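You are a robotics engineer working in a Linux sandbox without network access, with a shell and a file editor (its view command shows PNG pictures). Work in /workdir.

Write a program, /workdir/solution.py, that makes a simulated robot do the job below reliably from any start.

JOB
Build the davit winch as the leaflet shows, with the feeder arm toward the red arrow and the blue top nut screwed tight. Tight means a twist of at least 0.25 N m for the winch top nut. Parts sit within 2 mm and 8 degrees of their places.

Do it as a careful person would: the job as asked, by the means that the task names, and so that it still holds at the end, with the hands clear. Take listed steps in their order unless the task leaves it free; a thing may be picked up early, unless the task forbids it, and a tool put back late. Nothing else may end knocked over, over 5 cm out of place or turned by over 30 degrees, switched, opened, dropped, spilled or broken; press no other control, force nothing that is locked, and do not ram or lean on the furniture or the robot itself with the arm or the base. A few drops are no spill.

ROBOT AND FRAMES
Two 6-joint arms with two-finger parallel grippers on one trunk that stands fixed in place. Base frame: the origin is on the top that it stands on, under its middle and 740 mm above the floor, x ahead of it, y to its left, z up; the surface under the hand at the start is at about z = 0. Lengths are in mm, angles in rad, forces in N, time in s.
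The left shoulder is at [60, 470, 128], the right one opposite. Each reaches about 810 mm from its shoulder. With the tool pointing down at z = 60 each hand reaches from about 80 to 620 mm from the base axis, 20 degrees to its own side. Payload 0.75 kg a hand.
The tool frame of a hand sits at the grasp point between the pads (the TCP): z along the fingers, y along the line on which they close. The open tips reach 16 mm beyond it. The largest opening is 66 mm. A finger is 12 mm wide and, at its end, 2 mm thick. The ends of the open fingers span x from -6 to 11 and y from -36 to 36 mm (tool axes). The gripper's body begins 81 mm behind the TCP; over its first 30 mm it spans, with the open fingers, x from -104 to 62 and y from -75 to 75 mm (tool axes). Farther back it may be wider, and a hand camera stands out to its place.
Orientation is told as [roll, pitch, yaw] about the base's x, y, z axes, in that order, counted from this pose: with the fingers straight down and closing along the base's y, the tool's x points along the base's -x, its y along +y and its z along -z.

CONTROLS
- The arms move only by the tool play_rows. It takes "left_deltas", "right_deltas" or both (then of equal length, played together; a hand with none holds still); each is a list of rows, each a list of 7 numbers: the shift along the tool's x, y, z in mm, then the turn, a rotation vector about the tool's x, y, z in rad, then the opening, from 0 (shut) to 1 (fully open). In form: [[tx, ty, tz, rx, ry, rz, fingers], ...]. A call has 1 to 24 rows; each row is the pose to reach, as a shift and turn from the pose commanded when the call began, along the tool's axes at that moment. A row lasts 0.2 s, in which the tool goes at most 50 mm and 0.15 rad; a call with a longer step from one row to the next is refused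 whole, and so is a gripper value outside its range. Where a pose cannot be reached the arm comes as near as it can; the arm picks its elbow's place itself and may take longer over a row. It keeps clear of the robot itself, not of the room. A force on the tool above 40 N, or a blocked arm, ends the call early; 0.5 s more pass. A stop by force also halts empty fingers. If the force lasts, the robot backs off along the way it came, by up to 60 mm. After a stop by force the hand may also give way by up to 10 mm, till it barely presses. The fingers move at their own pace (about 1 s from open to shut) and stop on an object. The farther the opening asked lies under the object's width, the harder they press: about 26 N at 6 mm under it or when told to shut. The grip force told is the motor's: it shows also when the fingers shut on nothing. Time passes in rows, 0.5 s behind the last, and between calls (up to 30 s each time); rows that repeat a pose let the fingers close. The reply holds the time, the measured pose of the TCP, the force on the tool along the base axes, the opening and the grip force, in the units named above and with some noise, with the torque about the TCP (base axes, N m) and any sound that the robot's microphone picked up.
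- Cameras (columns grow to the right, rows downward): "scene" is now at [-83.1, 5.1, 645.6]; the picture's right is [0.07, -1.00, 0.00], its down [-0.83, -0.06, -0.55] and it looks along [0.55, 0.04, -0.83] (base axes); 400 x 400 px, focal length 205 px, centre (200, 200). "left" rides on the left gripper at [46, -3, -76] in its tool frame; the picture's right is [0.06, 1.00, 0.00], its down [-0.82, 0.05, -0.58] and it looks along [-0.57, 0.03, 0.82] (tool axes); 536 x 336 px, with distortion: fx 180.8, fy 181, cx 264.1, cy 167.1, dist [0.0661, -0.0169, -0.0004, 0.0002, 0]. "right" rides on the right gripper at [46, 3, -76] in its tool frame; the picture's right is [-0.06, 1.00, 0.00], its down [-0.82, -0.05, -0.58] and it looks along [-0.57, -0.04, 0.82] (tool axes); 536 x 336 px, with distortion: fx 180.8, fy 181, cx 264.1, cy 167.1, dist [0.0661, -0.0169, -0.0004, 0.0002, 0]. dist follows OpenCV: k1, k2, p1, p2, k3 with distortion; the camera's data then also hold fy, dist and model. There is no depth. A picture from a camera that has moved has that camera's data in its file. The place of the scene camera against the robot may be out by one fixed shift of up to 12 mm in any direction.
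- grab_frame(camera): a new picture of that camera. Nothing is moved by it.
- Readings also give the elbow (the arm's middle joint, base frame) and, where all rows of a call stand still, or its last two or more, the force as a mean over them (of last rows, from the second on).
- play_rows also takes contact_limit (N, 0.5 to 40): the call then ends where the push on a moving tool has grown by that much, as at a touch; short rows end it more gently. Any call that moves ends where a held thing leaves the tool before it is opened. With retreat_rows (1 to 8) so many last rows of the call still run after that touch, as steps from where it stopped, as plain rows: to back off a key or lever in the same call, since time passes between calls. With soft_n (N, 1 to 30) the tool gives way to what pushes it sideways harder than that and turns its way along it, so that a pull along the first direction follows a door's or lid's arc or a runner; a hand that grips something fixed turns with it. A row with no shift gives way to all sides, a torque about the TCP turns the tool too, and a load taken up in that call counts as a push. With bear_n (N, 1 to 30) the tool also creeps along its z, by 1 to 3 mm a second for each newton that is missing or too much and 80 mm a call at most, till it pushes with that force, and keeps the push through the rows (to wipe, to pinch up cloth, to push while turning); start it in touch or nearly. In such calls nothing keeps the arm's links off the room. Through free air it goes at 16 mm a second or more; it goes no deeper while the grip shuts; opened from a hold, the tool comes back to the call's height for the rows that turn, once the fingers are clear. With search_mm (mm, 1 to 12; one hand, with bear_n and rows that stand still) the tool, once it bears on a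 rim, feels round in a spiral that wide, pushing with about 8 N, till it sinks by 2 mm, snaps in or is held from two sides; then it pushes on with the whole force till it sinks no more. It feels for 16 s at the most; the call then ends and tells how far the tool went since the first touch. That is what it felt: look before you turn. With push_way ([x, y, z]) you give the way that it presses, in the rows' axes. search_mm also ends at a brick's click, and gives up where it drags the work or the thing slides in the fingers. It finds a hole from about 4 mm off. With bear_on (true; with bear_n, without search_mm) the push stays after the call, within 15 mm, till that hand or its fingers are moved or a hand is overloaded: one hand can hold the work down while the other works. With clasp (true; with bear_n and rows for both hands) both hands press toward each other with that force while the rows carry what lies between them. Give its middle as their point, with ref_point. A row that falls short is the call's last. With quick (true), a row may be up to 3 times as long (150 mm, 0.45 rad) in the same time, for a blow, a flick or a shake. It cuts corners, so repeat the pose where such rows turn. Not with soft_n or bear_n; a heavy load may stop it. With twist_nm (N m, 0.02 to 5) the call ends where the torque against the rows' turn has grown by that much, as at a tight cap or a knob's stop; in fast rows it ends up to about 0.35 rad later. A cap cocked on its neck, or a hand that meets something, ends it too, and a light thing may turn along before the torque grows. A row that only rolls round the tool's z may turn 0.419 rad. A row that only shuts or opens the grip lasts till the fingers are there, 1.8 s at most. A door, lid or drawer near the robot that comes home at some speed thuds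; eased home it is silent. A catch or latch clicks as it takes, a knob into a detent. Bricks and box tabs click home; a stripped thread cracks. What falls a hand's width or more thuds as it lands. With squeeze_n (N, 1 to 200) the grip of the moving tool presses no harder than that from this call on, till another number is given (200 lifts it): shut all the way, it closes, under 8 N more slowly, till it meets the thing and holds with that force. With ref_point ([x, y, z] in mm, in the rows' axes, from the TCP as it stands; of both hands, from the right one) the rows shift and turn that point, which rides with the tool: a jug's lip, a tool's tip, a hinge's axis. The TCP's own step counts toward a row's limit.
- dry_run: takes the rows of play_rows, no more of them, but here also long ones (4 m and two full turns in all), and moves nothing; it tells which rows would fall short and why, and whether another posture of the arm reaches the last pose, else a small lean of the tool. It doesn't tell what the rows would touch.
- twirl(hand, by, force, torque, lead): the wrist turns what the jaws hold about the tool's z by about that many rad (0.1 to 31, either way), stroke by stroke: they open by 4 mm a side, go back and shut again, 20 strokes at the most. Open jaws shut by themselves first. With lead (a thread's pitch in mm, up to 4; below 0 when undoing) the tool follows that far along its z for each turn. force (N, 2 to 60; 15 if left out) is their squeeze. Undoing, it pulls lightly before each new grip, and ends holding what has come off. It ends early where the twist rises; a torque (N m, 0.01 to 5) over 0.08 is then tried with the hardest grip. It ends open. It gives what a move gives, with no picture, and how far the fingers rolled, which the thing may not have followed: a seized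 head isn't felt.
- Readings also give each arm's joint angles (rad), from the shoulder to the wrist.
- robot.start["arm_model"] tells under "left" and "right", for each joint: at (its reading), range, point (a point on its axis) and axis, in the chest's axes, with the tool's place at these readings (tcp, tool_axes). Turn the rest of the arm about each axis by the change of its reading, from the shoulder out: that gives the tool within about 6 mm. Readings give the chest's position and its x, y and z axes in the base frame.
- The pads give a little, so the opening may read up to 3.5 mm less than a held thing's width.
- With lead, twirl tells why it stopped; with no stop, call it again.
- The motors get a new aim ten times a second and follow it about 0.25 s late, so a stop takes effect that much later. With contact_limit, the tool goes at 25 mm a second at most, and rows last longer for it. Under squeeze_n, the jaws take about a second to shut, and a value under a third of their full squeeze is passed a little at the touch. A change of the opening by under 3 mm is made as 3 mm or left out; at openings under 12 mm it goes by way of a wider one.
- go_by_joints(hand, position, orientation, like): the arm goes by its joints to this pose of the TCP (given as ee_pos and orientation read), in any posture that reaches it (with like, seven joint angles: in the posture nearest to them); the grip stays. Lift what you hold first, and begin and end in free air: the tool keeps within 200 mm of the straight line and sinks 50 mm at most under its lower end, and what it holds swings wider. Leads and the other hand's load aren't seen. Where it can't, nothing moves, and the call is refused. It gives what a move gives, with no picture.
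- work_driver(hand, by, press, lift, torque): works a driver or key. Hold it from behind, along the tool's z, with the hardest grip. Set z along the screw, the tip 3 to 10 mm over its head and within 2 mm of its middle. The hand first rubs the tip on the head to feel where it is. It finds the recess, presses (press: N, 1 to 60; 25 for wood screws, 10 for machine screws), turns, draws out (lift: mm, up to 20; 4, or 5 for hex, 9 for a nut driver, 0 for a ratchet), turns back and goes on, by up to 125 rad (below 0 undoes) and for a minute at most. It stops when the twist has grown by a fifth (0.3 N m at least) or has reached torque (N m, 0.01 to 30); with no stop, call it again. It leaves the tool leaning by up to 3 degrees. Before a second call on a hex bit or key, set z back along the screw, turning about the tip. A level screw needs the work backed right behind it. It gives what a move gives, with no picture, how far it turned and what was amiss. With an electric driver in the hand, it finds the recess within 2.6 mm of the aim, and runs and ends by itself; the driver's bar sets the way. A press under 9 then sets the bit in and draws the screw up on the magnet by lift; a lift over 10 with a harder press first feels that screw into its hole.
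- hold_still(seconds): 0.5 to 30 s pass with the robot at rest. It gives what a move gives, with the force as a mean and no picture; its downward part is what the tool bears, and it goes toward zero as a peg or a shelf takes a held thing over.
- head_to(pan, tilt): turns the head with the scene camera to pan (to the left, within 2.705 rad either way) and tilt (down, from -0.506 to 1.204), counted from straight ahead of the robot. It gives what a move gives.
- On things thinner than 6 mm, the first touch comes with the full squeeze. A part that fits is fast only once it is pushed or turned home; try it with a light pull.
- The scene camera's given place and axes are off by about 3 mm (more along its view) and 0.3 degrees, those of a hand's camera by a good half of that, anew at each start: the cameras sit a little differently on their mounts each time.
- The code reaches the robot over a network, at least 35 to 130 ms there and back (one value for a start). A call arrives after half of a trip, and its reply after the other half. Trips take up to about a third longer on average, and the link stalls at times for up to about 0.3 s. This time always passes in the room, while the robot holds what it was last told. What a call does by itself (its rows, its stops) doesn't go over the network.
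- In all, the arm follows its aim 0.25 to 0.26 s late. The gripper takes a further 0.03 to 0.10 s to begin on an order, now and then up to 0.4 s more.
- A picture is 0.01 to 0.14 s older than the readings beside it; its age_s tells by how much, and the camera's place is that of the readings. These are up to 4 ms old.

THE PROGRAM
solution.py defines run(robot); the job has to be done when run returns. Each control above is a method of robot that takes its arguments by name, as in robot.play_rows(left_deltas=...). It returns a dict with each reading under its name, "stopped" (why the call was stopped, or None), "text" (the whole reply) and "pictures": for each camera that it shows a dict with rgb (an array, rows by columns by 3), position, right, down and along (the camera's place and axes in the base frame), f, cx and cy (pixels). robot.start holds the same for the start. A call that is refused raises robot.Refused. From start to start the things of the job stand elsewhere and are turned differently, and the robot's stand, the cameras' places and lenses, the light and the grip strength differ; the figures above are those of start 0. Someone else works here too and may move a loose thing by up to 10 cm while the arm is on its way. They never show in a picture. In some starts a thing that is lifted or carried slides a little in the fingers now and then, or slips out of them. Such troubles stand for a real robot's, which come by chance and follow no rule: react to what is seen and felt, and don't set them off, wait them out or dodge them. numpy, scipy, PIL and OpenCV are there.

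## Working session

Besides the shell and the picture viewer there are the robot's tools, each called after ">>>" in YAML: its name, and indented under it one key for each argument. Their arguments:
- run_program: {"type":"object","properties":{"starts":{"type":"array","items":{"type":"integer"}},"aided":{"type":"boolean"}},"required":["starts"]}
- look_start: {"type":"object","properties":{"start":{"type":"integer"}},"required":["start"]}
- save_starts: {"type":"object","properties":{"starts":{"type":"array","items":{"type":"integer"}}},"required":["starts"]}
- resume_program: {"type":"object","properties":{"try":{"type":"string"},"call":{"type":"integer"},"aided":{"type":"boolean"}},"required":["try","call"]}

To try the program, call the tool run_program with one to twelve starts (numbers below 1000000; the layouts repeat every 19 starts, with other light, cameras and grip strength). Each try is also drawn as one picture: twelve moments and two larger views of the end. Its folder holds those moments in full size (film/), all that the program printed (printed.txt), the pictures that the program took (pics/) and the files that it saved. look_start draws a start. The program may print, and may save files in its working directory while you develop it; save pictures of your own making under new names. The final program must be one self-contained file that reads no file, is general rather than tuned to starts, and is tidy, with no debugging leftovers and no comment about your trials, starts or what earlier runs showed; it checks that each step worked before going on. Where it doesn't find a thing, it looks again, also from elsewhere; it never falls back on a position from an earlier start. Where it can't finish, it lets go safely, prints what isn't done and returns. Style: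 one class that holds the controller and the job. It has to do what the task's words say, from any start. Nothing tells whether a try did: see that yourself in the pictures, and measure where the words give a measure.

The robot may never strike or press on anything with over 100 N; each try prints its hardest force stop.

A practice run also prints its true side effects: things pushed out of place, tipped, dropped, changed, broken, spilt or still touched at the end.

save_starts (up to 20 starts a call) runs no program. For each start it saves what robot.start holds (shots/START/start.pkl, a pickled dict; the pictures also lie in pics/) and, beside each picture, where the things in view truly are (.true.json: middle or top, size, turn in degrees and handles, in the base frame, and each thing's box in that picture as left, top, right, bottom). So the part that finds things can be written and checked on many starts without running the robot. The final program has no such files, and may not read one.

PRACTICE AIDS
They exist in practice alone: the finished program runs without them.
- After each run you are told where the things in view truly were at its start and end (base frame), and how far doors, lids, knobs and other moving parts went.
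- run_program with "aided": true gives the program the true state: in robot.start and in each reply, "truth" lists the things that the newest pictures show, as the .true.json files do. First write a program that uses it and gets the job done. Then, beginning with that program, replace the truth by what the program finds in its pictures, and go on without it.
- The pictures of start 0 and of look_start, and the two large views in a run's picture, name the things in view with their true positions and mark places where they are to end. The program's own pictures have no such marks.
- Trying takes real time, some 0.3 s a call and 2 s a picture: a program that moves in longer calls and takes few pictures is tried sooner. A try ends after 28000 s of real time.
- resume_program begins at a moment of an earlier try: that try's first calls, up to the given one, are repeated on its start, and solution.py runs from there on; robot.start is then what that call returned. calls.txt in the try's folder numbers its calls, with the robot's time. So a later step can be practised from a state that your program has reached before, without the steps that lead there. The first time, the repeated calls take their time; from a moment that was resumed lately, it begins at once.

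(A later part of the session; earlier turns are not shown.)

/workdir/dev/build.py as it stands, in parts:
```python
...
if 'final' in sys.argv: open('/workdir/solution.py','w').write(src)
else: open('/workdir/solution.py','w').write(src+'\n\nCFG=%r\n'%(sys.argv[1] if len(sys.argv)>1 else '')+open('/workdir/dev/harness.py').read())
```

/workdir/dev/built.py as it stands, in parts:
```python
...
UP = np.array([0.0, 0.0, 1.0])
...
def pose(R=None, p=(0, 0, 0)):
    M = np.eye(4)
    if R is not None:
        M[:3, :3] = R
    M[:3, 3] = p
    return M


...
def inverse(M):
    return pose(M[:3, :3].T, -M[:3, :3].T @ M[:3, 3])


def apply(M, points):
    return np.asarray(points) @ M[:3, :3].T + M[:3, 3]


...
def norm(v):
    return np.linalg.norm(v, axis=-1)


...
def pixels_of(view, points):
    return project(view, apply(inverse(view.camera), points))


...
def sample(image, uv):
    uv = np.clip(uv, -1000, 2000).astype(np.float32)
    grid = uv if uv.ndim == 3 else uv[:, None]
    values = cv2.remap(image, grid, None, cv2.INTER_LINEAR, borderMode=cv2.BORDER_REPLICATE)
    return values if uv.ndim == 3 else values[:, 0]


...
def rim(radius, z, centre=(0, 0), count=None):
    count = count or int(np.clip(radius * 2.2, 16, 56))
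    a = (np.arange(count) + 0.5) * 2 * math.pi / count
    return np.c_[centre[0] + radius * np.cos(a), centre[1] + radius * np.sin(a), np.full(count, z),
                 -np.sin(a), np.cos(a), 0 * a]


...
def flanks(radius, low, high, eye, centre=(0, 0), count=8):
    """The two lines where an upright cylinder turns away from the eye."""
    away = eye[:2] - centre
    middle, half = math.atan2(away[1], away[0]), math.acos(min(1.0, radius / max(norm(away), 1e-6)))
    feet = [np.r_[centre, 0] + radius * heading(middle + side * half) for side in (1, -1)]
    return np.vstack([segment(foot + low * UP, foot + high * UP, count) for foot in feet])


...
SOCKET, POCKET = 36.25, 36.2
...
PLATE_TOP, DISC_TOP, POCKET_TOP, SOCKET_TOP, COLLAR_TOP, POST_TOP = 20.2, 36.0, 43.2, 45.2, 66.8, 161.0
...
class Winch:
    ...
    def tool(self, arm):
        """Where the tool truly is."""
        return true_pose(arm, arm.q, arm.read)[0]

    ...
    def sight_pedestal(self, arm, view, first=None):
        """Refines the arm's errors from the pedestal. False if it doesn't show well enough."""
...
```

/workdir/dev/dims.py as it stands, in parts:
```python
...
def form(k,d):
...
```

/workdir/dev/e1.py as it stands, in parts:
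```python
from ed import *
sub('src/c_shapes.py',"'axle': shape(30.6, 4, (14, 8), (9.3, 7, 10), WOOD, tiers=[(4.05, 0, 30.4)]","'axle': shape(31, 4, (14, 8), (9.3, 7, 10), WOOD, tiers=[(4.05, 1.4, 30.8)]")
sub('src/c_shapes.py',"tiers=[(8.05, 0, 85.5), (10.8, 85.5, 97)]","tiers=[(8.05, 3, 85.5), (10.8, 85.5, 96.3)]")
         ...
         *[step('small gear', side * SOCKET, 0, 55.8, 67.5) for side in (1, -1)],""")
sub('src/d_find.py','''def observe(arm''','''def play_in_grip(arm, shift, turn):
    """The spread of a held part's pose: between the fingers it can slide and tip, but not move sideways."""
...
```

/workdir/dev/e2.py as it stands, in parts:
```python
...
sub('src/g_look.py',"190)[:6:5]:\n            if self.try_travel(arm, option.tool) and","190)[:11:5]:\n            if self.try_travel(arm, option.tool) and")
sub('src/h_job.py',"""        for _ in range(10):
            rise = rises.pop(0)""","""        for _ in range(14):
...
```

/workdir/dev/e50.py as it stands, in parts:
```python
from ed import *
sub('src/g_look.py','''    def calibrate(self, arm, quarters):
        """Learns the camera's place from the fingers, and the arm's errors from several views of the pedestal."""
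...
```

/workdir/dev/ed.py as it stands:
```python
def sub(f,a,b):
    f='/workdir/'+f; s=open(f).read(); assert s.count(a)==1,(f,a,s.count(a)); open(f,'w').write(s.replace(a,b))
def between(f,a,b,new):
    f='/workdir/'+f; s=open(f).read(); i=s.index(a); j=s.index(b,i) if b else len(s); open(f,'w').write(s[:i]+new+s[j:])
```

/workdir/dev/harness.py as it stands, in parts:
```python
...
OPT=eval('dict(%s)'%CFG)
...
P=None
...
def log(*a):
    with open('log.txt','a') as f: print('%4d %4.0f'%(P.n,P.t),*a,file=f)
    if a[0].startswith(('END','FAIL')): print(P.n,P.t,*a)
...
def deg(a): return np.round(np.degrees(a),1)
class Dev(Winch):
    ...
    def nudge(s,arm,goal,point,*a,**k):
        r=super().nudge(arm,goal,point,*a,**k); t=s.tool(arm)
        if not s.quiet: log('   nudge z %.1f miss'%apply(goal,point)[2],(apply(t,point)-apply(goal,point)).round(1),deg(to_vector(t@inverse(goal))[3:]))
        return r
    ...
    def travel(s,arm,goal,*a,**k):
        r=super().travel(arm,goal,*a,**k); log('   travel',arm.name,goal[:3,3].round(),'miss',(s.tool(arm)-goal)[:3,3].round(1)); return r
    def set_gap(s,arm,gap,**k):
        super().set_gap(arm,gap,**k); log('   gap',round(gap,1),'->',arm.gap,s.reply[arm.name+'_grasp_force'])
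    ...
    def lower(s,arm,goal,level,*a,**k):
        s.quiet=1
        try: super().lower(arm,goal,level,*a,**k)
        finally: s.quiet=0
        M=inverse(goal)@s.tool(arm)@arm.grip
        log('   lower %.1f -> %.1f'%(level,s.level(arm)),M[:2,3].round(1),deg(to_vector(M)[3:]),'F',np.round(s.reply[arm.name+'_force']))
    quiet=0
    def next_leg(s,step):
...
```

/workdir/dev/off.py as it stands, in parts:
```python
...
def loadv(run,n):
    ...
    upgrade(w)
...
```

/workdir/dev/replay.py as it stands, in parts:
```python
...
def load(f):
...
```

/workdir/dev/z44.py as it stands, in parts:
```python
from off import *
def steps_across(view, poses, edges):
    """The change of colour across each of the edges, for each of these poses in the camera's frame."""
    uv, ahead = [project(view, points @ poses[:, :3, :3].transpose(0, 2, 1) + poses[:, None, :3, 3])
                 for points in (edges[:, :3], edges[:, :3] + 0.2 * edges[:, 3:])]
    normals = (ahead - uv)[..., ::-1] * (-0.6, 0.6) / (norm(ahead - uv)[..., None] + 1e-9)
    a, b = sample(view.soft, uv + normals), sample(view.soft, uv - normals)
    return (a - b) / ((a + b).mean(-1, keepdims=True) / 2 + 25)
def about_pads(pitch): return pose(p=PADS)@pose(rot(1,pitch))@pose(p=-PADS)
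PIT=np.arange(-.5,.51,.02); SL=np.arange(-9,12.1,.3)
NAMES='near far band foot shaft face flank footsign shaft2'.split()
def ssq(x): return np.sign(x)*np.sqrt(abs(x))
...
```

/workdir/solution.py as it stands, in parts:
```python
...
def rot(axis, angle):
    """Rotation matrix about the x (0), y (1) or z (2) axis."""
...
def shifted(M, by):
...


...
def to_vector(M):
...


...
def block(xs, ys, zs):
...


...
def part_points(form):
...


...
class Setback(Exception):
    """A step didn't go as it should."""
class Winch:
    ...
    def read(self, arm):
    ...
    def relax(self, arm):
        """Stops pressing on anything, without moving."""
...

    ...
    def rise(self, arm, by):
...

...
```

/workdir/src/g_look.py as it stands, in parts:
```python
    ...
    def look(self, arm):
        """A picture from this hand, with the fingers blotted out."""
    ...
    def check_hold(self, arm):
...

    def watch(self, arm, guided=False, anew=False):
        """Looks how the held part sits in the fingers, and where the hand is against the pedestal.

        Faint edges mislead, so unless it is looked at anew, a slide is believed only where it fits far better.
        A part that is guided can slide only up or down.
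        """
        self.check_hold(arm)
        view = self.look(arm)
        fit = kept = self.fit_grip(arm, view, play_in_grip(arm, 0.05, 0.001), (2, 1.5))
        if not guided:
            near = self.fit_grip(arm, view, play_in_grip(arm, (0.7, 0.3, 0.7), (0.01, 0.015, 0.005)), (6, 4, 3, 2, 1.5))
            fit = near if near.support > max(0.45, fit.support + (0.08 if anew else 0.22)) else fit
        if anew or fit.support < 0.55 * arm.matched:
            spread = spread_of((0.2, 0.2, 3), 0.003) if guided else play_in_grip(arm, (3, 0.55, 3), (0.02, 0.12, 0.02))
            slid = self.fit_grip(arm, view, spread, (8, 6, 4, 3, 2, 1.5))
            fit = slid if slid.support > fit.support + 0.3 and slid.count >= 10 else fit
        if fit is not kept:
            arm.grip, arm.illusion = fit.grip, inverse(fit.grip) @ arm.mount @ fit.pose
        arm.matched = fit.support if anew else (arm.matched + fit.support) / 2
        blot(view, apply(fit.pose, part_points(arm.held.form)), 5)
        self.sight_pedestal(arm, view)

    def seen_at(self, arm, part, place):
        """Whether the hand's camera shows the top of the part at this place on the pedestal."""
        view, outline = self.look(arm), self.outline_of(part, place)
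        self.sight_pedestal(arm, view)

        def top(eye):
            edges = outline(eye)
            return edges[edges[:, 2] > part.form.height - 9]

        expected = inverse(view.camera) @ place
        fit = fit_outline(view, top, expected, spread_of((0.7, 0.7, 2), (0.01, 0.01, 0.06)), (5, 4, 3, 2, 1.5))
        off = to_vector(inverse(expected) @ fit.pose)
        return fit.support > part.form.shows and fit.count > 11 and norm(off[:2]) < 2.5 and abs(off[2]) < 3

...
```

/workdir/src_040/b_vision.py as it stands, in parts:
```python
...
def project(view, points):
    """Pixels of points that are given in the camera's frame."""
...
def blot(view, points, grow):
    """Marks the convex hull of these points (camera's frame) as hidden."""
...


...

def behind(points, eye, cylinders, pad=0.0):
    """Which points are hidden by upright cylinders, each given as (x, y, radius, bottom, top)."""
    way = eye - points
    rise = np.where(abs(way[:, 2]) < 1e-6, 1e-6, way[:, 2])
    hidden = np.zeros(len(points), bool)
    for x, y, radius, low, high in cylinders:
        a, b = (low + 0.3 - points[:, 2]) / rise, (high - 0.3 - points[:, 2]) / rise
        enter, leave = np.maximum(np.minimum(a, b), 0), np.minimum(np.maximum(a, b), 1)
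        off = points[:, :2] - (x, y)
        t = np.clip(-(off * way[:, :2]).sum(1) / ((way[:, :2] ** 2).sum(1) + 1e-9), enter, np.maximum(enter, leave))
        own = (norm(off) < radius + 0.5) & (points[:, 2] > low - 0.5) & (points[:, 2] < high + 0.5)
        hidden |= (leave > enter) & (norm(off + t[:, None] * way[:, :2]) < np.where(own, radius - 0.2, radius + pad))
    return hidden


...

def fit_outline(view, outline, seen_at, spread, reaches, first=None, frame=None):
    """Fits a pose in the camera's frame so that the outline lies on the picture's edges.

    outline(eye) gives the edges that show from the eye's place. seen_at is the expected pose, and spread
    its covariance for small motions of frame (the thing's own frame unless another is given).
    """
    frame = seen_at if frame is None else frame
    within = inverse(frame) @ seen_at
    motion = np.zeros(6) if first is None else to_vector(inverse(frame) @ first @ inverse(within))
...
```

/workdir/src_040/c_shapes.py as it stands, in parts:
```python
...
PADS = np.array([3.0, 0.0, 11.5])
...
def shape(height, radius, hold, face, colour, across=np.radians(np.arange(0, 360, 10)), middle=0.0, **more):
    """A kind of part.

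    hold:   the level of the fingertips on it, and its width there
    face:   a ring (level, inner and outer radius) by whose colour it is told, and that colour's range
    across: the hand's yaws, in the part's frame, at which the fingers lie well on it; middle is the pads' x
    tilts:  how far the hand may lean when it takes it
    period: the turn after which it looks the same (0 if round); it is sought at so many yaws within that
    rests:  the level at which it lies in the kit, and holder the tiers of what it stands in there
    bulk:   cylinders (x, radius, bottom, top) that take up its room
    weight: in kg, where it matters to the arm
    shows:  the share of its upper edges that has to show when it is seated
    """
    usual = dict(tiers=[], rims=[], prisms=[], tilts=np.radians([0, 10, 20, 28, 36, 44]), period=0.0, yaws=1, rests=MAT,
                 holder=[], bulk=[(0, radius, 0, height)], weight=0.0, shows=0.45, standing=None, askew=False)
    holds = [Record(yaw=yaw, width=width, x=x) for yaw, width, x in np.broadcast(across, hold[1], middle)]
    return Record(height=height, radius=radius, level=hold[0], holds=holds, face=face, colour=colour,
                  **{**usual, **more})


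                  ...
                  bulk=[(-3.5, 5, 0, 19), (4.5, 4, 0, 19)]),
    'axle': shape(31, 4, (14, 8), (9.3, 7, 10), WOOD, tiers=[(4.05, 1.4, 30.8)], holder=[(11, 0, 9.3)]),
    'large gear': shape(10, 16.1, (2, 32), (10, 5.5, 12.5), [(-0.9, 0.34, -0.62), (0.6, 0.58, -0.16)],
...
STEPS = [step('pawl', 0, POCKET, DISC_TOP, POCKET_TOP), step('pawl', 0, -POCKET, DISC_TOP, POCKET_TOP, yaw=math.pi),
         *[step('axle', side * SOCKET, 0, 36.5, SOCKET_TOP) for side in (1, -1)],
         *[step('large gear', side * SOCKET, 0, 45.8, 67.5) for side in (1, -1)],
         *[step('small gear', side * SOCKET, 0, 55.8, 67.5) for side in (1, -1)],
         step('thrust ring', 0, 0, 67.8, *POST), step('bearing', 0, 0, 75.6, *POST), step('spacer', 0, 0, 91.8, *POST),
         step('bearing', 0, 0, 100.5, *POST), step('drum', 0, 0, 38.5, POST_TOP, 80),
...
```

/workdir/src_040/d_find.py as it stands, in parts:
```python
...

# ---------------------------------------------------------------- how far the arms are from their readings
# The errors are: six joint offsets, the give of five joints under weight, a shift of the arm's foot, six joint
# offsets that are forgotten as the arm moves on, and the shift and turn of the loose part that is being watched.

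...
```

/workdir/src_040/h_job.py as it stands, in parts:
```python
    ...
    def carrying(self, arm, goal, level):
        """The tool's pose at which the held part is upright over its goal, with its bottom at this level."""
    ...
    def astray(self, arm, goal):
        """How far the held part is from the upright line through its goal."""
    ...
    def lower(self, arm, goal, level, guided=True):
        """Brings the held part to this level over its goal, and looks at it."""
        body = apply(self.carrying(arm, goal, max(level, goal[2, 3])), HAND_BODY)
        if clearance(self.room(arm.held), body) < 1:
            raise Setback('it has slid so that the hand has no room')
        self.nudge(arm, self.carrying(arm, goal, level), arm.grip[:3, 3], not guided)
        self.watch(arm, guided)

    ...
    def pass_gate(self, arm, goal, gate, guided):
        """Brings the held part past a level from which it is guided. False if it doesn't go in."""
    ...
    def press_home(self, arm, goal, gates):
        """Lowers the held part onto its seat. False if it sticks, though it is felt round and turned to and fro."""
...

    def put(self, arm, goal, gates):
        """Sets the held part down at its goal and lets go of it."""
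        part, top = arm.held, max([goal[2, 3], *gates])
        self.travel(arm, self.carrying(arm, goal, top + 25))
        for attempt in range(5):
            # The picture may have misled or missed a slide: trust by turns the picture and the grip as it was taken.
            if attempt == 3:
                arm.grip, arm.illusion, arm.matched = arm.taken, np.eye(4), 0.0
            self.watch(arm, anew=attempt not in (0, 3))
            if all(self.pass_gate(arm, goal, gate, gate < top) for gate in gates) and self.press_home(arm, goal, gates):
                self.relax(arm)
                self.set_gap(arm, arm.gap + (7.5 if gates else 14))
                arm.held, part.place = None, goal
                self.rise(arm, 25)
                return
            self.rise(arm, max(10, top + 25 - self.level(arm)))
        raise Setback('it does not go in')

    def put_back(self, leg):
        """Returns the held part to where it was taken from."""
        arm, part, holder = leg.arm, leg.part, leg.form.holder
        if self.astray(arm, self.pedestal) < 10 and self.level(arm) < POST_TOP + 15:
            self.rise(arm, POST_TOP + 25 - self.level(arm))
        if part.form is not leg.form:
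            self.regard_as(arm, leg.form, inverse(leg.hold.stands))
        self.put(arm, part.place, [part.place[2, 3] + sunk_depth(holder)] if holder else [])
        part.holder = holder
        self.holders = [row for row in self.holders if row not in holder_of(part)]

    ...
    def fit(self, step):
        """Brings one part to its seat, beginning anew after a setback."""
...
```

View /tmp/m1.png

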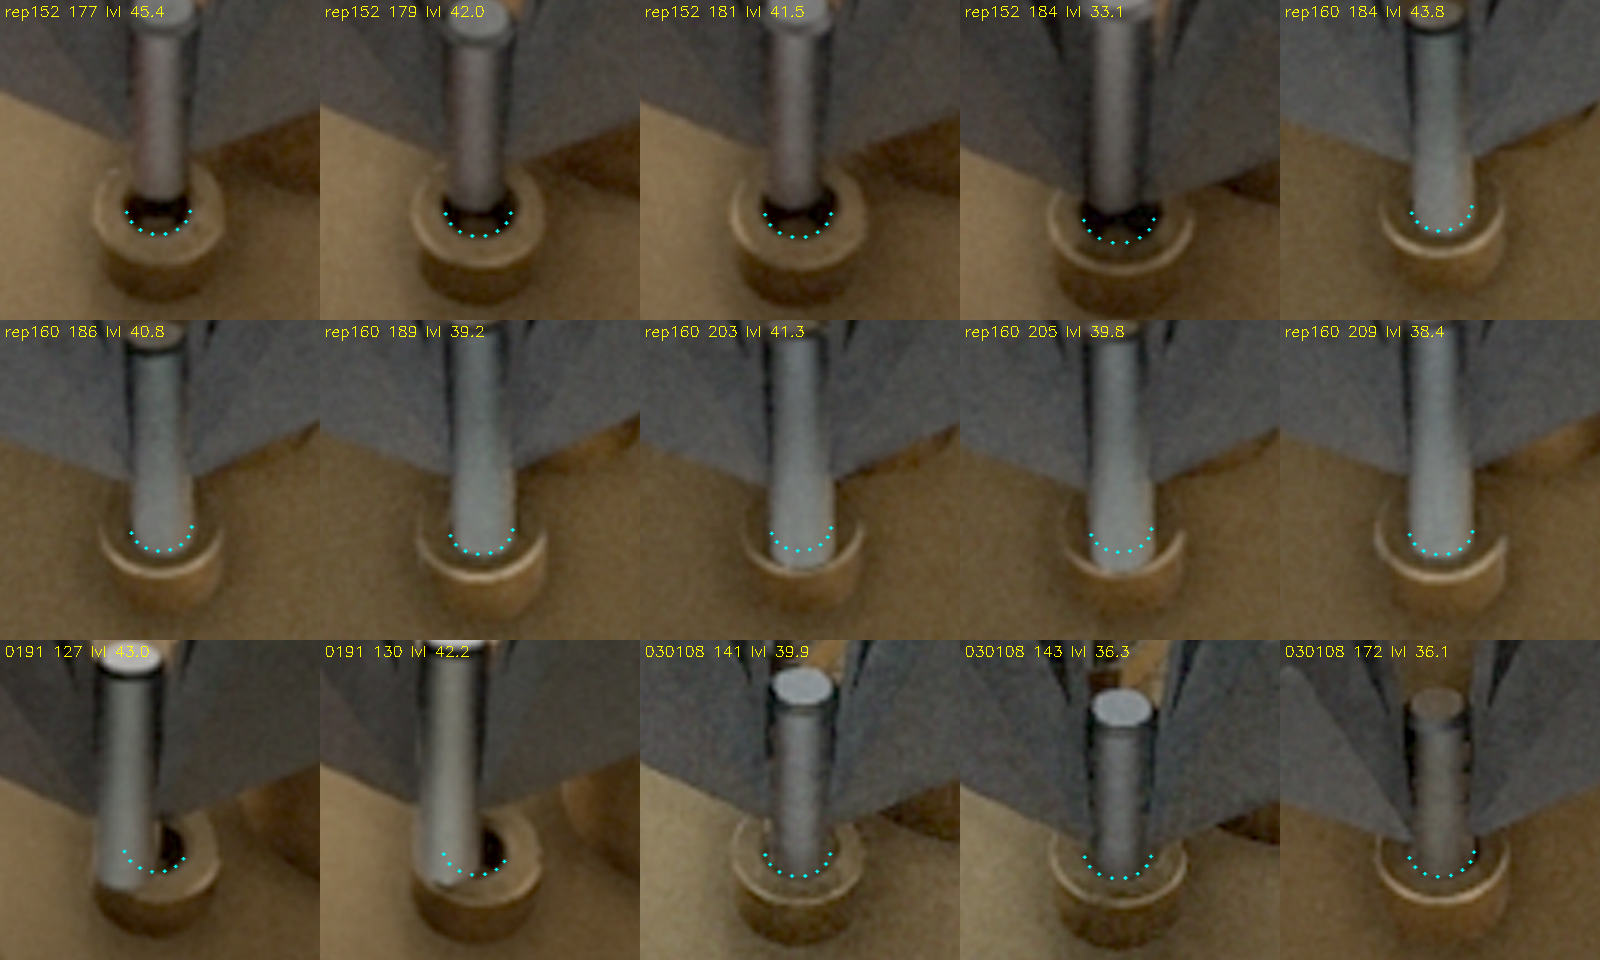

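```bash
cd /workdir/dev; cat > z51.py <<'E'
from z44 import *
def arc(radius,z,eye,share):
    e=rim(radius,z,count=32); return e[e[:,:2]@eye[:2]>share*radius*norm(eye[:2])]
def contrast(view,poses,edges): return np.sqrt(norm(steps_across(view,poses,edges))).mean(1)
def rough(view,poses,eye,lo,hi):
    zs=np.arange(lo,hi,.7); st=steps_across(view,poses,np.vstack([arc(4.05,z,eye,.8) for z in zs]))
    return np.sqrt(norm(st.reshape(len(poses),len(zs),-1,3).mean(2))).max(1)
if __name__=='__main__':
  D=pickle.load(open('held_axle.pkl','rb')); ts=np.arange(-7,8.1,.3); out=[]
  for k,d in enumerate(D):
    if d['level']>44 or d['k']==0: continue
    w,a,v=loadv(d['run'],d['n']); w.sight_pedestal(a,v); M=w.tool(a)@a.grip; soc=min([w.pedestal@pose(p=(k*SOCKET,0,SOCKET_TOP-1)) for k in(1,-1)],key=lambda q:norm((q-M)[:2,3]))
    S=inverse(v.camera)@soc; eye=inverse(S)[:3,3]; poses=np.array([S@pose(p=t*UP) for t in ts])
    f=np.c_[contrast(v,poses,arc(4.05,1,eye,.45)),rough(v,poses,eye,3.5,12),contrast(v,poses,flanks(4.05,1.5,9,eye,count=5))]
    out.append((d,f,k+1==len(D) or D[k+1]['k']==0))
  pickle.dump(out,open('/tmp/seat.pkl','wb'))
  for W in ((22,-24,15),(22,-24,0),(22,-35,15)):
    ms=[]; s=''
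    for d,f,last in out:
        Q=f@W; near=abs(ts)<1.6; m=Q[near].max()-Q[~near].max()
        if d['run'][:3]=='rep' or m<0: s+=' | %s%s %d L%.0f t%.1f m%.1f'%(d['run'][:3],d['run'].split('start')[1],d['n'],d['level'],ts[Q.argmax()],m)
        if d['run'][:3]!='rep': ms.append(m)
    print(W,len(ms),np.percentile(ms,[0,2,5,10,25,50]),s)
E
python3 z51.py
```

```text
(22, -24, 15) 152 [-7.84 -6.67 -6.34 -5.73 -4.73 -2.65]  | 0190 136 L41 t-7.0 m-2.8 | 0190 138 L37 t-4.9 m-1.9 | 0190 162 L39 t-4.0 m-4.1 | 0190 164 L37 t-4.0 m-5.5 | 0191 136 L31 t3.2 m-0.5 | 0191 213 L42 t-4.6 m-5.1 | 0191 215 L37 t-4.3 m-5.3 | 01911 151 L40 t-3.7 m-4.6 | 01911 153 L37 t-3.4 m-3.6 | 01914 167 L40 t-4.6 m-0.5 | 01914 169 L37 t-4.6 m-4.8 | 0192 138 L35 t-2.8 m-3.2 | 0192 140 L35 t-2.8 m-1.7 | 0192 166 L40 t-4.0 m-4.8 | 0192 168 L36 t-3.7 m-3.4 | 0193 160 L41 t-4.3 m-5.9 | 0193 162 L37 t-3.7 m-4.9 | 0194 143 L43 t-3.7 m-1.6 | 0194 146 L37 t-3.7 m-5.8 | 0195 153 L39 t-4.0 m-6.6 | 0195 155 L37 t-4.0 m-7.2 | 0198 139 L43 t2.6 m-2.0 | 0198 168 L38 t-3.7 m-5.3 | 0198 170 L36 t-3.7 m-5.7 | 02013 165 L42 t-7.0 m-2.6 | 02013 167 L35 t3.2 m-1.2 | 02013 201 L42 t-4.3 m-3.0 | 02013 203 L36 t-4.0 m-6.7 | 02015 133 L34 t-4.9 m-3.4 | 02015 157 L41 t-4.0 m-2.6 | 02015 159 L36 t-4.0 m-3.4 | 02016 142 L43 t-5.2 m-2.2 | 02016 144 L36 t-5.2 m-3.6 | 02016 170 L40 t-3.1 m-4.3 | 02016 172 L36 t-3.4 m-5.4 | 02020 138 L39 t-4.9 m-2.3 | 02020 168 L40 t-4.0 m-6.7 | 02020 170 L36 t-3.7 m-5.5 | 02022 132 L36 t-2.5 m-0.5 | 02022 156 L40 t-4.0 m-4.5 | 02022 158 L36 t-3.7 m-5.8 | 02025 159 L38 t-4.0 m-0.4 | 02025 161 L36 t-4.0 m-4.7 | 0207 131 L41 t-5.2 m-0.9 | 0207 157 L41 t-4.0 m-5.1 | 0207 159 L37 t-3.4 m-3.6 | 02121 158 L40 t-4.0 m-3.3 | 02121 160 L37 t-3.7 m-5.8 | 02123 149 L35 t-4.9 m-2.5 | 02123 173 L40 t-4.0 m-3.5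 | 02123 175 L36 t-3.7 m-2.9 | 02124 116 L36 t-5.2 m-0.6 | 02124 142 L44 t1.7 m-0.8 | 02124 145 L38 t-3.7 m-4.0 | 02124 147 L37 t-3.7 m-3.8 | 02126 121 L44 t2.6 m-0.4 | 02126 124 L36 t-5.5 m-3.7 | 02126 126 L36 t-5.5 m-3.8 | 02126 158 L40 t-3.7 m-6.6 | 02126 160 L36 t-3.7 m-5.2 | 02127 139 L34 t-4.3 m-1.6 | 02127 141 L34 t-4.3 m-2.0 | 02127 174 L36 t-3.7 m-4.3 | 02127 176 L36 t-3.7 m-4.1 | 02128 142 L43 t-7.0 m-3.0 | 02128 144 L36 t-6.7 m-3.8 | 02128 168 L40 t-3.4 m-5.5 | 02128 170 L36 t-3.7 m-4.1 | 02130 139 L40 t-4.3 m-0.1 | 02130 141 L36 t-4.0 m-4.0 | 02144 157 L44 t1.7 m-0.3 | 02144 160 L36 t-3.7 m-5.2 | 02144 162 L36 t-3.7 m-6.1 | 030100 170 L43 t2.0 m-0.7 | 030100 172 L37 t-3.7 m-5.3 | 030102 164 L36 t-4.0 m-5.0 | 030102 166 L37 t-4.0 m-5.2 | 030103 150 L41 t-3.7 m-0.7 | 030103 152 L35 t7.7 m-0.1 | 030103 178 L38 t-4.0 m-4.1 | 030103 180 L36 t-4.0 m-5.1 | 030104 139 L41 t-6.4 m-0.7 | 030104 141 L36 t-4.6 m-2.9 | 030104 167 L39 t-4.0 m-6.6 | 030104 169 L36 t-4.0 m-6.0 | 030108 141 L40 t-6.4 m-3.3 | 030108 143 L36 t-5.8 m-4.7 | 030108 172 L36 t-4.3 m-7.8 | 030108 174 L36 t-4.3 m-6.6 | 030109 132 L39 t-6.7 m-3.2 | 030109 134 L35 t-3.7 m-0.3 | 030109 160 L44 t1.7 m-1.1 | 030109 163 L36 t-3.7 m-5.2 | 030109 165 L36 t-3.7 m-6.2 | 030110 135 L41 t-5.5 m-3.0 | 030110 137 L36 t7.1 m-3.0 | 030110 163 L38 t-3.7 m-5.7 | 030110 165 L36 t-3.7 m-5.3 | 030111 169 L41 t-3.7 m-4.7 | 030111 171 L36 t-3.4 m-4.6 | 045152 132 L35 t-4.3 m-2.9 | 045152 156 L41 t-4.0 m-4.3 | 045152 158 L36 t-3.7 m-5.3 | 045160 171 L35 t-3.4 m-4.3 | rep152 179 L42 t4.4 m-2.8 | rep152 181 L41 t5.3 m-3.2 | rep152 184 L33 t4.7 m-8.8 | rep160 156 L42 t-0.4 m2.3 | rep160 158 L36 t-0.4 m1.6 | rep160 184 L44 t-1.0 m1.9 | rep160 186 L41 t-1.0 m1.3 | rep160 189 L39 t-0.7 m5.8 | rep160 192 L36 t-0.4 m5.9 | rep160 203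 L41 t-3.4 m-6.5 | rep160 205 L40 t-3.7 m-5.5 | rep160 207 L39 t-1.9 m-2.4 | rep160 209 L38 t-1.0 m2.3
(22, -24, 0) 152 [-7.11 -6.8  -6.27 -5.99 -4.69 -1.95]  | 0190 136 L41 t-7.0 m-1.8 | 0190 138 L37 t-4.9 m-2.0 | 0190 162 L39 t-4.0 m-4.5 | 0190 164 L37 t-4.0 m-6.2 | 0191 136 L31 t-6.7 m-0.5 | 0191 213 L42 t-4.6 m-6.2 | 0191 215 L37 t-4.3 m-5.6 | 01911 151 L40 t-3.4 m-3.4 | 01911 153 L37 t-3.4 m-4.0 | 01914 167 L40 t-4.6 m-0.6 | 01914 169 L37 t-4.6 m-5.4 | 0192 138 L35 t-2.8 m-2.3 | 0192 140 L35 t-2.8 m-1.4 | 0192 166 L40 t-4.0 m-3.2 | 0192 168 L36 t-3.7 m-3.9 | 0193 160 L41 t-4.3 m-4.8 | 0193 162 L37 t-4.0 m-4.7 | 0194 114 L43 t-4.6 m-0.3 | 0194 143 L43 t-4.0 m-1.3 | 0194 146 L37 t-3.7 m-5.3 | 0195 153 L39 t-4.0 m-6.0 | 0195 155 L37 t-4.0 m-6.8 | 0198 139 L43 t3.5 m-2.1 | 0198 168 L38 t-3.7 m-6.6 | 0198 170 L36 t-3.7 m-6.8 | 02013 165 L42 t-7.0 m-2.0 | 02013 167 L35 t-4.3 m-2.1 | 02013 201 L42 t-4.3 m-2.5 | 02013 203 L36 t-4.0 m-6.0 | 02015 133 L34 t-4.9 m-1.7 | 02015 157 L41 t-4.3 m-2.1 | 02015 159 L36 t-4.0 m-3.7 | 02016 142 L43 t-5.5 m-1.8 | 02016 144 L36 t-5.2 m-3.6 | 02016 170 L40 t-3.4 m-5.2 | 02016 172 L36 t-3.4 m-5.6 | 02020 138 L39 t-4.9 m-2.4 | 02020 168 L40 t-4.0 m-5.6 | 02020 170 L36 t-3.7 m-6.2 | 02022 132 L36 t-2.5 m-0.3 | 02022 156 L40 t-4.0 m-3.5 | 02022 158 L36 t-3.7 m-4.5 | 02025 159 L38 t-5.5 m-0.1 | 02025 161 L36 t-4.0 m-5.6 | 0207 131 L41 t-5.2 m-1.5 | 0207 157 L41 t-4.0 m-5.1 | 0207 159 L37 t-3.4 m-3.9 | 02121 158 L40 t-4.0 m-2.8 | 02121 160 L37 t-3.7 m-5.5 | 02123 149 L35 t-4.9 m-0.5 | 02123 173 L40 t-3.7 m-1.9 | 02123 175 L36 t-3.7 m-4.3 | 02124 142 L44 t1.7 m-1.0 | 02124 145 L38 t-3.7 m-3.5 | 02124 147 L37 t-4.0 m-3.2 | 02126 121 L44 t2.6 m-0.1 | 02126 124 L36 t-5.5 m-2.8 | 02126 126 L36 t-5.5 m-3.0 | 02126 158 L40 t-3.7 m-6.1 | 02126 160 L36 t-3.7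 m-5.4 | 02127 139 L34 t-4.3 m-0.8 | 02127 141 L34 t-4.3 m-0.9 | 02127 174 L36 t-3.7 m-5.1 | 02127 176 L36 t-3.7 m-5.1 | 02128 142 L43 t-7.0 m-1.6 | 02128 144 L36 t-6.7 m-3.6 | 02128 168 L40 t-3.4 m-4.7 | 02128 170 L36 t-3.7 m-4.7 | 02130 113 L40 t6.5 m-0.2 | 02130 141 L36 t-4.0 m-4.9 | 02144 157 L44 t1.7 m-0.4 | 02144 160 L36 t-3.7 m-6.8 | 02144 162 L36 t-3.7 m-7.1 | 030100 142 L41 t2.0 m-0.3 | 030100 170 L43 t2.3 m-1.0 | 030100 172 L37 t-3.4 m-3.8 | 030102 164 L36 t-4.3 m-4.6 | 030102 166 L37 t-4.3 m-4.4 | 030103 150 L41 t-3.7 m-0.4 | 030103 178 L38 t-4.0 m-3.6 | 030103 180 L36 t-4.0 m-5.8 | 030104 141 L36 t-4.6 m-3.7 | 030104 167 L39 t-4.0 m-5.9 | 030104 169 L36 t-4.0 m-6.2 | 030108 141 L40 t-6.4 m-1.8 | 030108 143 L36 t-5.8 m-3.3 | 030108 172 L36 t-4.3 m-6.7 | 030108 174 L36 t-4.3 m-5.4 | 030109 132 L39 t3.2 m-2.6 | 030109 134 L35 t-3.7 m-0.6 | 030109 160 L44 t2.0 m-1.3 | 030109 163 L36 t-3.7 m-6.0 | 030109 165 L36 t-3.7 m-6.9 | 030110 135 L41 t-5.5 m-2.9 | 030110 137 L36 t-3.4 m-0.0 | 030110 163 L38 t-3.7 m-4.8 | 030110 165 L36 t-3.7 m-6.3 | 030111 169 L41 t-3.7 m-3.6 | 030111 171 L36 t-3.4 m-5.6 | 045152 132 L35 t-4.3 m-2.9 | 045152 156 L41 t-4.0 m-3.5 | 045152 158 L36 t-3.7 m-6.0 | 045160 171 L35 t-3.4 m-5.5 | rep152 179 L42 t4.7 m-5.4 | rep152 181 L41 t5.3 m-6.3 | rep152 184 L33 t5.0 m-9.5 | rep160 156 L42 t-0.4 m1.4 | rep160 158 L36 t-0.4 m2.3 | rep160 184 L44 t-1.0 m2.0 | rep160 186 L41 t-1.0 m1.3 | rep160 189 L39 t-0.7 m5.9 | rep160 192 L36 t-0.4 m4.2 | rep160 203 L41 t-3.4 m-6.1 | rep160 205 L40 t-3.7 m-5.0 | rep160 207 L39 t-1.9 m-2.5 | rep160 209 L38 t-1.0 m2.3
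(22, -35, 15) 152 [-7.52 -6.62 -6.03 -5.68 -4.43 -2.37]  | 0190 136 L41 t-7.0 m-2.8 | 0190 138 L37 t4.1 m-2.2 | 0190 162 L39 t-4.0 m-4.1 | 0190 164 L37 t-4.0 m-5.4 | 0191 136 L31 t3.5 m-0.6 | 0191 213 L42 t-4.6 m-4.9 | 0191 215 L37 t-4.3 m-5.0 | 01911 151 L40 t-3.7 m-4.3 | 01911 153 L37 t-3.4 m-3.3 | 01914 169 L37 t-4.6 m-4.4 | 0192 138 L35 t-2.8 m-3.0 | 0192 140 L35 t-2.8 m-1.7 | 0192 166 L40 t-4.0 m-4.3 | 0192 168 L36 t-3.7 m-3.3 | 0193 134 L41 t5.3 m-0.0 | 0193 160 L41 t-4.3 m-5.9 | 0193 162 L37 t-3.7 m-4.5 | 0194 143 L43 t5.9 m-1.5 | 0194 146 L37 t-3.7 m-5.5 | 0195 122 L43 t2.0 m-0.0 | 0195 125 L35 t3.2 m-0.3 | 0195 153 L39 t-4.0 m-6.3 | 0195 155 L37 t-4.0 m-7.2 | 0198 139 L43 t2.6 m-2.9 | 0198 168 L38 t-3.7 m-5.1 | 0198 170 L36 t-3.7 m-5.7 | 02013 165 L42 t-7.0 m-2.6 | 02013 167 L35 t3.2 m-1.5 | 02013 201 L42 t-4.3 m-2.1 | 02013 203 L36 t-4.0 m-6.8 | 02015 133 L34 t-4.9 m-3.1 | 02015 157 L41 t-4.3 m-1.3 | 02015 159 L36 t-4.0 m-2.9 | 02016 142 L43 t3.8 m-2.5 | 02016 144 L36 t-5.2 m-3.6 | 02016 170 L40 t-3.4 m-4.3 | 02016 172 L36 t-3.4 m-5.4 | 02020 138 L39 t-4.9 m-2.3 | 02020 168 L40 t-4.0 m-6.5 | 02020 170 L36 t-3.7 m-5.3 | 02022 130 L41 t6.8 m-0.1 | 02022 132 L36 t-2.5 m-0.5 | 02022 156 L40 t-4.0 m-3.7 | 02022 158 L36 t-3.7 m-5.7 | 02025 133 L36 t6.5 m-0.9 | 02025 159 L38 t5.3 m-0.1 | 02025 161 L36 t-4.0 m-4.1 | 0207 131 L41 t-5.2 m-0.9 | 0207 157 L41 t-4.0 m-4.4 | 0207 159 L37 t-3.4 m-3.0 | 02121 158 L40 t-4.0 m-2.3 | 02121 160 L37 t-3.7 m-5.7 | 02123 149 L35 t-4.9 m-2.4 | 02123 173 L40 t-4.0 m-3.2 | 02123 175 L36 t-3.7 m-2.9 | 02124 116 L36 t-5.2 m-0.2 | 02124 142 L44 t1.7 m-1.0 | 02124 145 L38 t-3.7 m-3.3 | 02124 147 L37 t-4.0 m-2.5 | 02126 121 L44 t2.6 m-0.7 | 02126 124 L36 t-5.5 m-3.6 | 02126 126 L36 t-5.5 m-3.6 | 02126 158 L40 t-3.7 m-6.4 | 02126 160 L36 t-3.7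 m-5.1 | 02127 139 L34 t-4.3 m-1.5 | 02127 141 L34 t-4.3 m-1.5 | 02127 174 L36 t-3.7 m-3.8 | 02127 176 L36 t-3.7 m-3.6 | 02128 142 L43 t-7.0 m-2.4 | 02128 144 L36 t-6.7 m-3.8 | 02128 168 L40 t-3.4 m-5.5 | 02128 170 L36 t-3.7 m-3.9 | 02130 113 L40 t5.6 m-0.0 | 02130 115 L35 t2.9 m-0.0 | 02130 139 L40 t3.8 m-0.1 | 02130 141 L36 t-4.0 m-3.4 | 02144 157 L44 t1.7 m-0.3 | 02144 160 L36 t-3.7 m-4.7 | 02144 162 L36 t-3.7 m-6.0 | 030100 142 L41 t2.0 m-0.2 | 030100 170 L43 t6.2 m-1.5 | 030100 172 L37 t-3.7 m-5.0 | 030102 164 L36 t-4.0 m-4.7 | 030102 166 L37 t-4.0 m-4.9 | 030103 150 L41 t6.8 m-1.2 | 030103 152 L35 t7.7 m-0.3 | 030103 178 L38 t-4.0 m-3.3 | 030103 180 L36 t-4.0 m-4.9 | 030104 141 L36 t-4.6 m-2.5 | 030104 167 L39 t-4.0 m-6.6 | 030104 169 L36 t-4.0 m-6.0 | 030108 141 L40 t-6.4 m-3.1 | 030108 143 L36 t-5.8 m-4.7 | 030108 172 L36 t-4.3 m-7.5 | 030108 174 L36 t-4.3 m-6.0 | 030109 132 L39 t3.2 m-4.4 | 030109 134 L35 t3.8 m-0.6 | 030109 160 L44 t1.7 m-1.1 | 030109 163 L36 t-3.7 m-4.8 | 030109 165 L36 t-3.7 m-6.0 | 030110 135 L41 t-5.5 m-2.6 | 030110 137 L36 t7.1 m-3.1 | 030110 163 L38 t-3.7 m-5.8 | 030110 165 L36 t-3.4 m-5.2 | 030111 137 L34 t4.4 m-0.2 | 030111 169 L41 t-3.7 m-4.8 | 030111 171 L36 t-3.4 m-4.6 | 045152 132 L35 t-4.3 m-2.0 | 045152 156 L41 t-4.0 m-4.0 | 045152 158 L36 t-3.7 m-5.3 | 045160 171 L35 t-3.4 m-3.7 | rep152 179 L42 t4.4 m-6.4 | rep152 181 L41 t5.3 m-7.2 | rep152 184 L33 t4.7 m-12.2 | rep160 156 L42 t-0.4 m1.6 | rep160 158 L36 t-0.4 m1.5 | rep160 184 L44 t-1.0 m2.7 | rep160 186 L41 t-1.0 m1.9 | rep160 189 L39 t-0.7 m7.6 | rep160 192 L36 t-0.7 m5.3 | rep160 203 L41 t-3.4 m-6.4 | rep160 205 L40 t-3.7 m-5.6 | rep160 207 L39 t-1.9 m-2.4 | rep160 209 L38 t-1.0 m3.1
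```

```bash
cd /workdir/dev; cat > z52.py <<'E'
from z51 import *
D=pickle.load(open('held_axle.pkl','rb')); out=[]; s=''
for k,d in enumerate(D):
    if d['level']>41 and not(d['run'][:3]=='rep' and d['level']<44) or d['k']==0: continue
    w,a,v=loadv(d['run'],d['n']); w.sight_pedestal(a,v); M=w.tool(a)@a.grip; soc=min([w.pedestal@pose(p=(k*SOCKET,0,SOCKET_TOP)) for k in(1,-1)],key=lambda q:norm((q-M)[:2,3]))
    eye=apply(inverse(soc),v.camera[:3,3])
    hole,face=[sample(v.soft,pixels_of(v,apply(soc,arc(r,0,eye,.75)[:,:3]))).mean() for r in (2.2,6.3)]
    if d['run'][:3]=='rep' or hole/face<.75: s+=' | %s%s %d %.2f'%(d['run'][:3],d['run'].split('start')[1],d['n'],hole/face)
    if d['run'][:3]!='rep': out.append(hole/face)
print(len(out),np.percentile(out,[0,2,5,25,50,100]),s)
E
python3 z52.py
```

```text
119 [0.08 0.63 0.87 0.97 1.05 2.37]  | 0191 132 0.11 | 0191 134 0.08 | 0194 149 0.53 | rep152 179 0.20 | rep152 181 0.22 | rep152 184 0.35 | rep160 156 0.93 | rep160 158 1.01 | rep160 184 2.48 | rep160 186 2.49 | rep160 189 2.65 | rep160 192 2.11 | rep160 203 1.21 | rep160 205 1.13 | rep160 207 2.25 | rep160 209 2.50
```

```bash
cd /workdir/dev; cat > e60.py <<'E'
from ed import *
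sub('src/b_vision.py','''def behind(points, eye, cylinders, pad=0.0):''','''def arc(radius, z, eye, share):
    """The piece of a rim that comes toward the eye by more than this share of its radius."""
    edges = rim(radius, z, count=32)
    return edges[edges[:, :2] @ eye[:2] > share * radius * norm(eye[:2])]


def behind(points, eye, cylinders, pad=0.0):''')
sub('src/b_vision.py','''def fit_outline(view,''','''def steps_across(view, poses, edges):
    """The change of colour across each of the edges, at each of these poses in the camera's frame."""
    uv, ahead = [project(view, points @ poses[:, :3, :3].transpose(0, 2, 1) + poses[:, None, :3, 3])
                 for points in (edges[:, :3], edges[:, :3] + 0.2 * edges[:, 3:])]
    normals = (ahead - uv)[..., ::-1] * (-0.6, 0.6) / (norm(ahead - uv)[..., None] + 1e-9)
    a, b = sample(view.soft, uv + normals), sample(view.soft, uv - normals)
    return (a - b) / ((a + b).mean(-1, keepdims=True) / 2 + 25)


def fit_outline(view,''')
sub('src/c_shapes.py','''    shows:  the share of its upper edges that has to show when it is seated
''','''    shows:  the share of its upper edges that has to show when it is seated
    slim:   it is a pin that swivels between the pads
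''')
sub('src/c_shapes.py','''                 holder=[], bulk=[(0, radius, 0, height)], weight=0.0, shows=0.45, standing=None, askew=False)''',
'''                 holder=[], bulk=[(0, radius, 0, height)], weight=0.0, shows=0.45, slim=False, standing=None,
                 askew=False)''')
sub('src/c_shapes.py','''holder=[(11, 0, 9.3)]),''','''holder=[(11, 0, 9.3)], slim=True),''')
sub('src/d_find.py','''

# ---------------------------------------------------------------- how far the arms are from their readings''','''

def axle_match(view, poses, eye):
    """How well a held axle shows at each of these poses: edges at its foot and its bright top, and none in between."""
    def contrast(edges):
        return np.sqrt(norm(steps_across(view, poses, edges))).mean(1)

    levels = np.arange(3.5, 27, 0.7)
    shaft = steps_across(view, poses, np.vstack([arc(4.05, z, eye, 0.8) for z in levels]))
    break_in_shaft = np.sqrt(norm(shaft.reshape(len(poses), len(levels), -1, 3).mean(2))).max(1)
    foot = 22 * contrast(arc(4.05, 1, eye, 0.45)) + 15 * contrast(flanks(4.05, 1.5, 9, eye, count=5))
    shine = -steps_across(view, poses, arc(3.2, 31.25, eye, 0.5)).mean((1, 2))
    top = (10 * np.sign(shine) * np.sqrt(abs(shine)) + 8 * contrast(arc(3.2, 31.25, -eye, 0.6))
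           - 8 * contrast(np.vstack([arc(1, 31.25, way * eye, 0.9) for way in (1, -1)])))
    return foot + top * (eye[2] > 31 + 0.2 * norm(eye[:2])) - 24 * break_in_shaft


def gapes(view, mouth):
    """Whether the dark inside of an axle's hole shows at this place."""
    eye = apply(inverse(mouth), view.camera[:3, 3])
    hole, around = [sample(view.soft, pixels_of(view, apply(mouth, arc(radius, 0, eye, 0.75)[:, :3]))).mean()
                    for radius in (2.2, 6.3)]
    return hole < 0.45 * around


# ---------------------------------------------------------------- how far the arms are from their readings''')
between('src/g_look.py','''    def watch(self, arm, guided''','''        fit = kept = self.fit_grip''','''    def follow_grip(self, arm, view, guided, anew):
        """Notes a slide of the held part.

        Faint edges mislead, so unless it is looked at anew, a slide is believed only where it fits far better.
        A part that is guided can slide only up or down.
        """
''')
between('src/g_look.py','''        blot(view, apply(fit.pose, part_points(arm.held.form)), 5)''','''    def seen_at(''','''
    def watch(self, arm, guided=False, anew=False):
        """Looks how the held part sits in the fingers, and where the hand is against the pedestal."""
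        self.check_hold(arm)
        view = self.look(arm)
        if not arm.held.form.slim:
            self.follow_grip(arm, view, guided, anew)
        blot(view, apply(inverse(arm.mount) @ arm.grip @ arm.illusion, part_points(arm.held.form)), 5)
        self.sight_pedestal(arm, view)
        return view

    def gauge(self, arm, goal, gate):
        """Finds how a held axle has swivelled and shifted. Its top shows best high over its goal, its foot lower."""
        eye = (inverse(arm.taken) @ arm.mount)[:3, 3]
        across = np.cross(arm.mount[:3, 3] - PADS, (0, 1, 0)) / norm(arm.mount[:3, 3] - PADS)
        moves = block(np.arange(-20, 21) / 40, np.arange(-24, 25) / 4, (0,))[:, :2]
        grips = np.array([pose(rot(1, turn), PADS + shift * across) @ shifted(arm.taken, -PADS) for turn, shift in moves])
        match = -abs(moves) @ (10, 0.45) - 2 * (moves[:, 0] != 0)
        for above in (105, 25):
            self.travel(arm, self.carrying(arm, goal, gate + above))
            match += axle_match(self.watch(arm), inverse(arm.mount) @ grips, eye)
        arm.grip = grips[match.argmax()]
        log('GAUGE', moves[match.argmax()]) if 'log' in globals() else 0  #DEV

''')
between('src/h_job.py','''    def put(self, arm, goal, gates):''','''    def put_back(''','''    def work_in(self, arm, goal, gates, attempt):
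        """One attempt to bring the held part to its goal. False if it doesn't go in."""
        top = max([goal[2, 3], *gates])
        if attempt == 0:
            self.travel(arm, self.carrying(arm, goal, top + 25))
        # The picture may have misled or missed a slide: trust by turns the picture and the grip as it was taken.
        if attempt == 3:
            arm.grip, arm.illusion, arm.matched = arm.taken, np.eye(4), 0.0
        self.watch(arm, anew=attempt not in (0, 3))
        return all(self.pass_gate(arm, goal, gate, gate < top) for gate in gates) and self.press_home(arm, goal, gates)

    def slot_in(self, arm, goal, gates, attempt):
        """The same for an axle. A push off its line would swivel it, so it is centred first and not felt round."""
        seat, gate = goal[2, 3], gates[0]
        self.gauge(arm, goal, gate)
        arm.grip = shifted(arm.grip, (0, 0, 2, -2, 0)[attempt] * self.line_of_sight(arm))
        self.travel(arm, self.carrying(arm, goal, gate + 15))
        self.lower(arm, goal, gate + 9, False)
        for above in (5, 4.5, 4, 3.5):
            self.lower(arm, goal, max(gate + 2.5, min(gate + above, self.level(arm))), False)
            if self.astray(arm, goal) < 1:
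                break
        for _ in range(6):
            level = self.level(arm)
            off_line = level > gate - 4 and self.astray(arm, goal) > 1.6
            view = self.lower(arm, goal, level if off_line else max(seat - 2.5, level - 7.5))
            missed = gapes(view, shifted(goal, (gate - seat) * UP))
            if self.level(arm) < seat + 1.2 or missed and self.level(arm) > level - 1 and not off_line:
                break
        if self.level(arm) < seat + 2.5 and self.astray(arm, goal) < 3 and not missed:
            return True
        # Where it stands on the rim, the level tells its distance from the camera, which no picture does.
        if missed or self.level(arm) < gate - 3:
            arm.taken = shifted(arm.taken, np.clip(gate - self.level(arm), -3, 3) * self.line_of_sight(arm))
        return False

    def line_of_sight(self, arm):
        """The shift toward the camera, in the tool's frame, that raises the held part by about 1 mm."""
        ray = arm.mount[:3, 3] - arm.grip[:3, 3]
        return ray / max(ray @ arm.grip[:3, 2], 0.6 * norm(ray))

    def put(self, arm, goal, gates):
        """Sets the held part down at its goal and lets go of it."""
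        part, top = arm.held, max([goal[2, 3], *gates])
        bring = self.slot_in if part.form.slim and gates else self.work_in
        for attempt in range(5):
            if bring(arm, goal, gates, attempt):
                self.relax(arm)
                self.set_gap(arm, arm.gap + (7.5 if gates else 14))
                arm.held, part.place = None, goal
                self.rise(arm, 25)
                return
            self.rise(arm, max(10, top + 25 - self.level(arm)))
        raise Setback('it does not go in')

''')
sub('src/h_job.py','''        self.nudge(arm, self.carrying(arm, goal, level), arm.grip[:3, 3], not guided)
        self.watch(arm, guided)''','''        self.nudge(arm, self.carrying(arm, goal, level), arm.grip[:3, 3], not guided)
        return self.watch(arm, guided)''')
sub('dev/harness.py','''        try: super().lower(arm,goal,level,*a,**k)''','''        try: r=super().lower(arm,goal,level,*a,**k)''')
sub('dev/harness.py','''deg(to_vector(M)[3:]),'F',np.round(s.reply[arm.name+'_force']))
''','''deg(to_vector(M)[3:]),'F',np.round(s.reply[arm.name+'_force'])); return r
    def gauge(s,arm,*a):
        super().gauge(arm,*a); M=pose(p=-PADS)@arm.grip@inverse(arm.taken)@pose(p=PADS); log('GAUGE turn %.3f shift'%to_vector(M)[4],M[:3,3].round(1))
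        e=lambda eye:np.vstack([rim(3.2,31.25),arc(4.05,1,eye,.2)]); G=inverse(arm.mount)@arm.grip; P.view.marks.append((G,e(inverse(G)[:3,3]),1,0*P.view.blind,9))
    def slot_in(s,arm,*a):
        r=super().slot_in(arm,*a); log('SLOT' if r else 'RETRY slot'); return r
''')
sub('src/g_look.py','''        log('GAUGE', moves[match.argmax()]) if 'log' in globals() else 0  #DEV
''','')
E
python3 e60.py; cat > t20.py <<'E'
# repeated insertions of each axle, with disturbances
def disturb(arm,goal,kind,dx):
    h=w.tool(arm)[:3,0]*(1,1,0); h/=norm(h); log('TEST',kind,dx)
    if kind=='mouth': w.lower(arm,goal,43.3)
    if kind!='none': w.nudge(arm,shifted(w.tool(arm),dx*h),arm.grip[:3,3],False); w.watch(arm); 
    w.rise(arm,30)
tests=OPT.get('tests',[[('none',0),('mouth',4),('mouth',-4),('deep',4)],[('none',0),('mouth',-5),('mouth',5),('deep',-4)]])
_slot=Dev.slot_in
def slot(s,arm,goal,gates,attempt):
    r=_slot(s,arm,goal,gates,attempt)
    while r and todo:
        disturb(arm,goal,*todo.pop(0))
        for k in range(5):
            r=_slot(s,arm,goal,gates,k)
            if r: break
            s.rise(arm,max(10,70-s.level(arm)))
    return r
Dev.slot_in=slot
for k in (2,3):
    todo=list(tests[k-2]); w.fit(STEPS[k])
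E
python3 build.py "resume='045_start152/st/02.pkl',code='t20.py',calls=700"; python3 -c "import ast;ast.parse(open('/workdir/solution.py').read())"; grep -n "SNAP 02" ../runs/045_start*/log.txt ../runs/039_start123/log.txt ../runs/030_start1*/log.txt; ls ../runs | grep -c .; grep -c . ../runs/045_start152/calls.txt
```

```text
../runs/045_start152/log.txt:127: 108  167 SNAP 02
../runs/045_start160/log.txt:138: 117  184 SNAP 02
../runs/030_start100/log.txt:139: 118  198 SNAP 02
../runs/030_start102/log.txt:127: 105  186 SNAP 02
../runs/030_start103/log.txt:139: 116  231 SNAP 02
../runs/030_start104/log.txt:135: 113  208 SNAP 02
../runs/030_start108/log.txt:135: 113  208 SNAP 02
../runs/030_start109/log.txt:133: 112  206 SNAP 02
../runs/030_start110/log.txt:135: 113  220 SNAP 02
../runs/030_start111/log.txt:136: 115  222 SNAP 02
111
206
```

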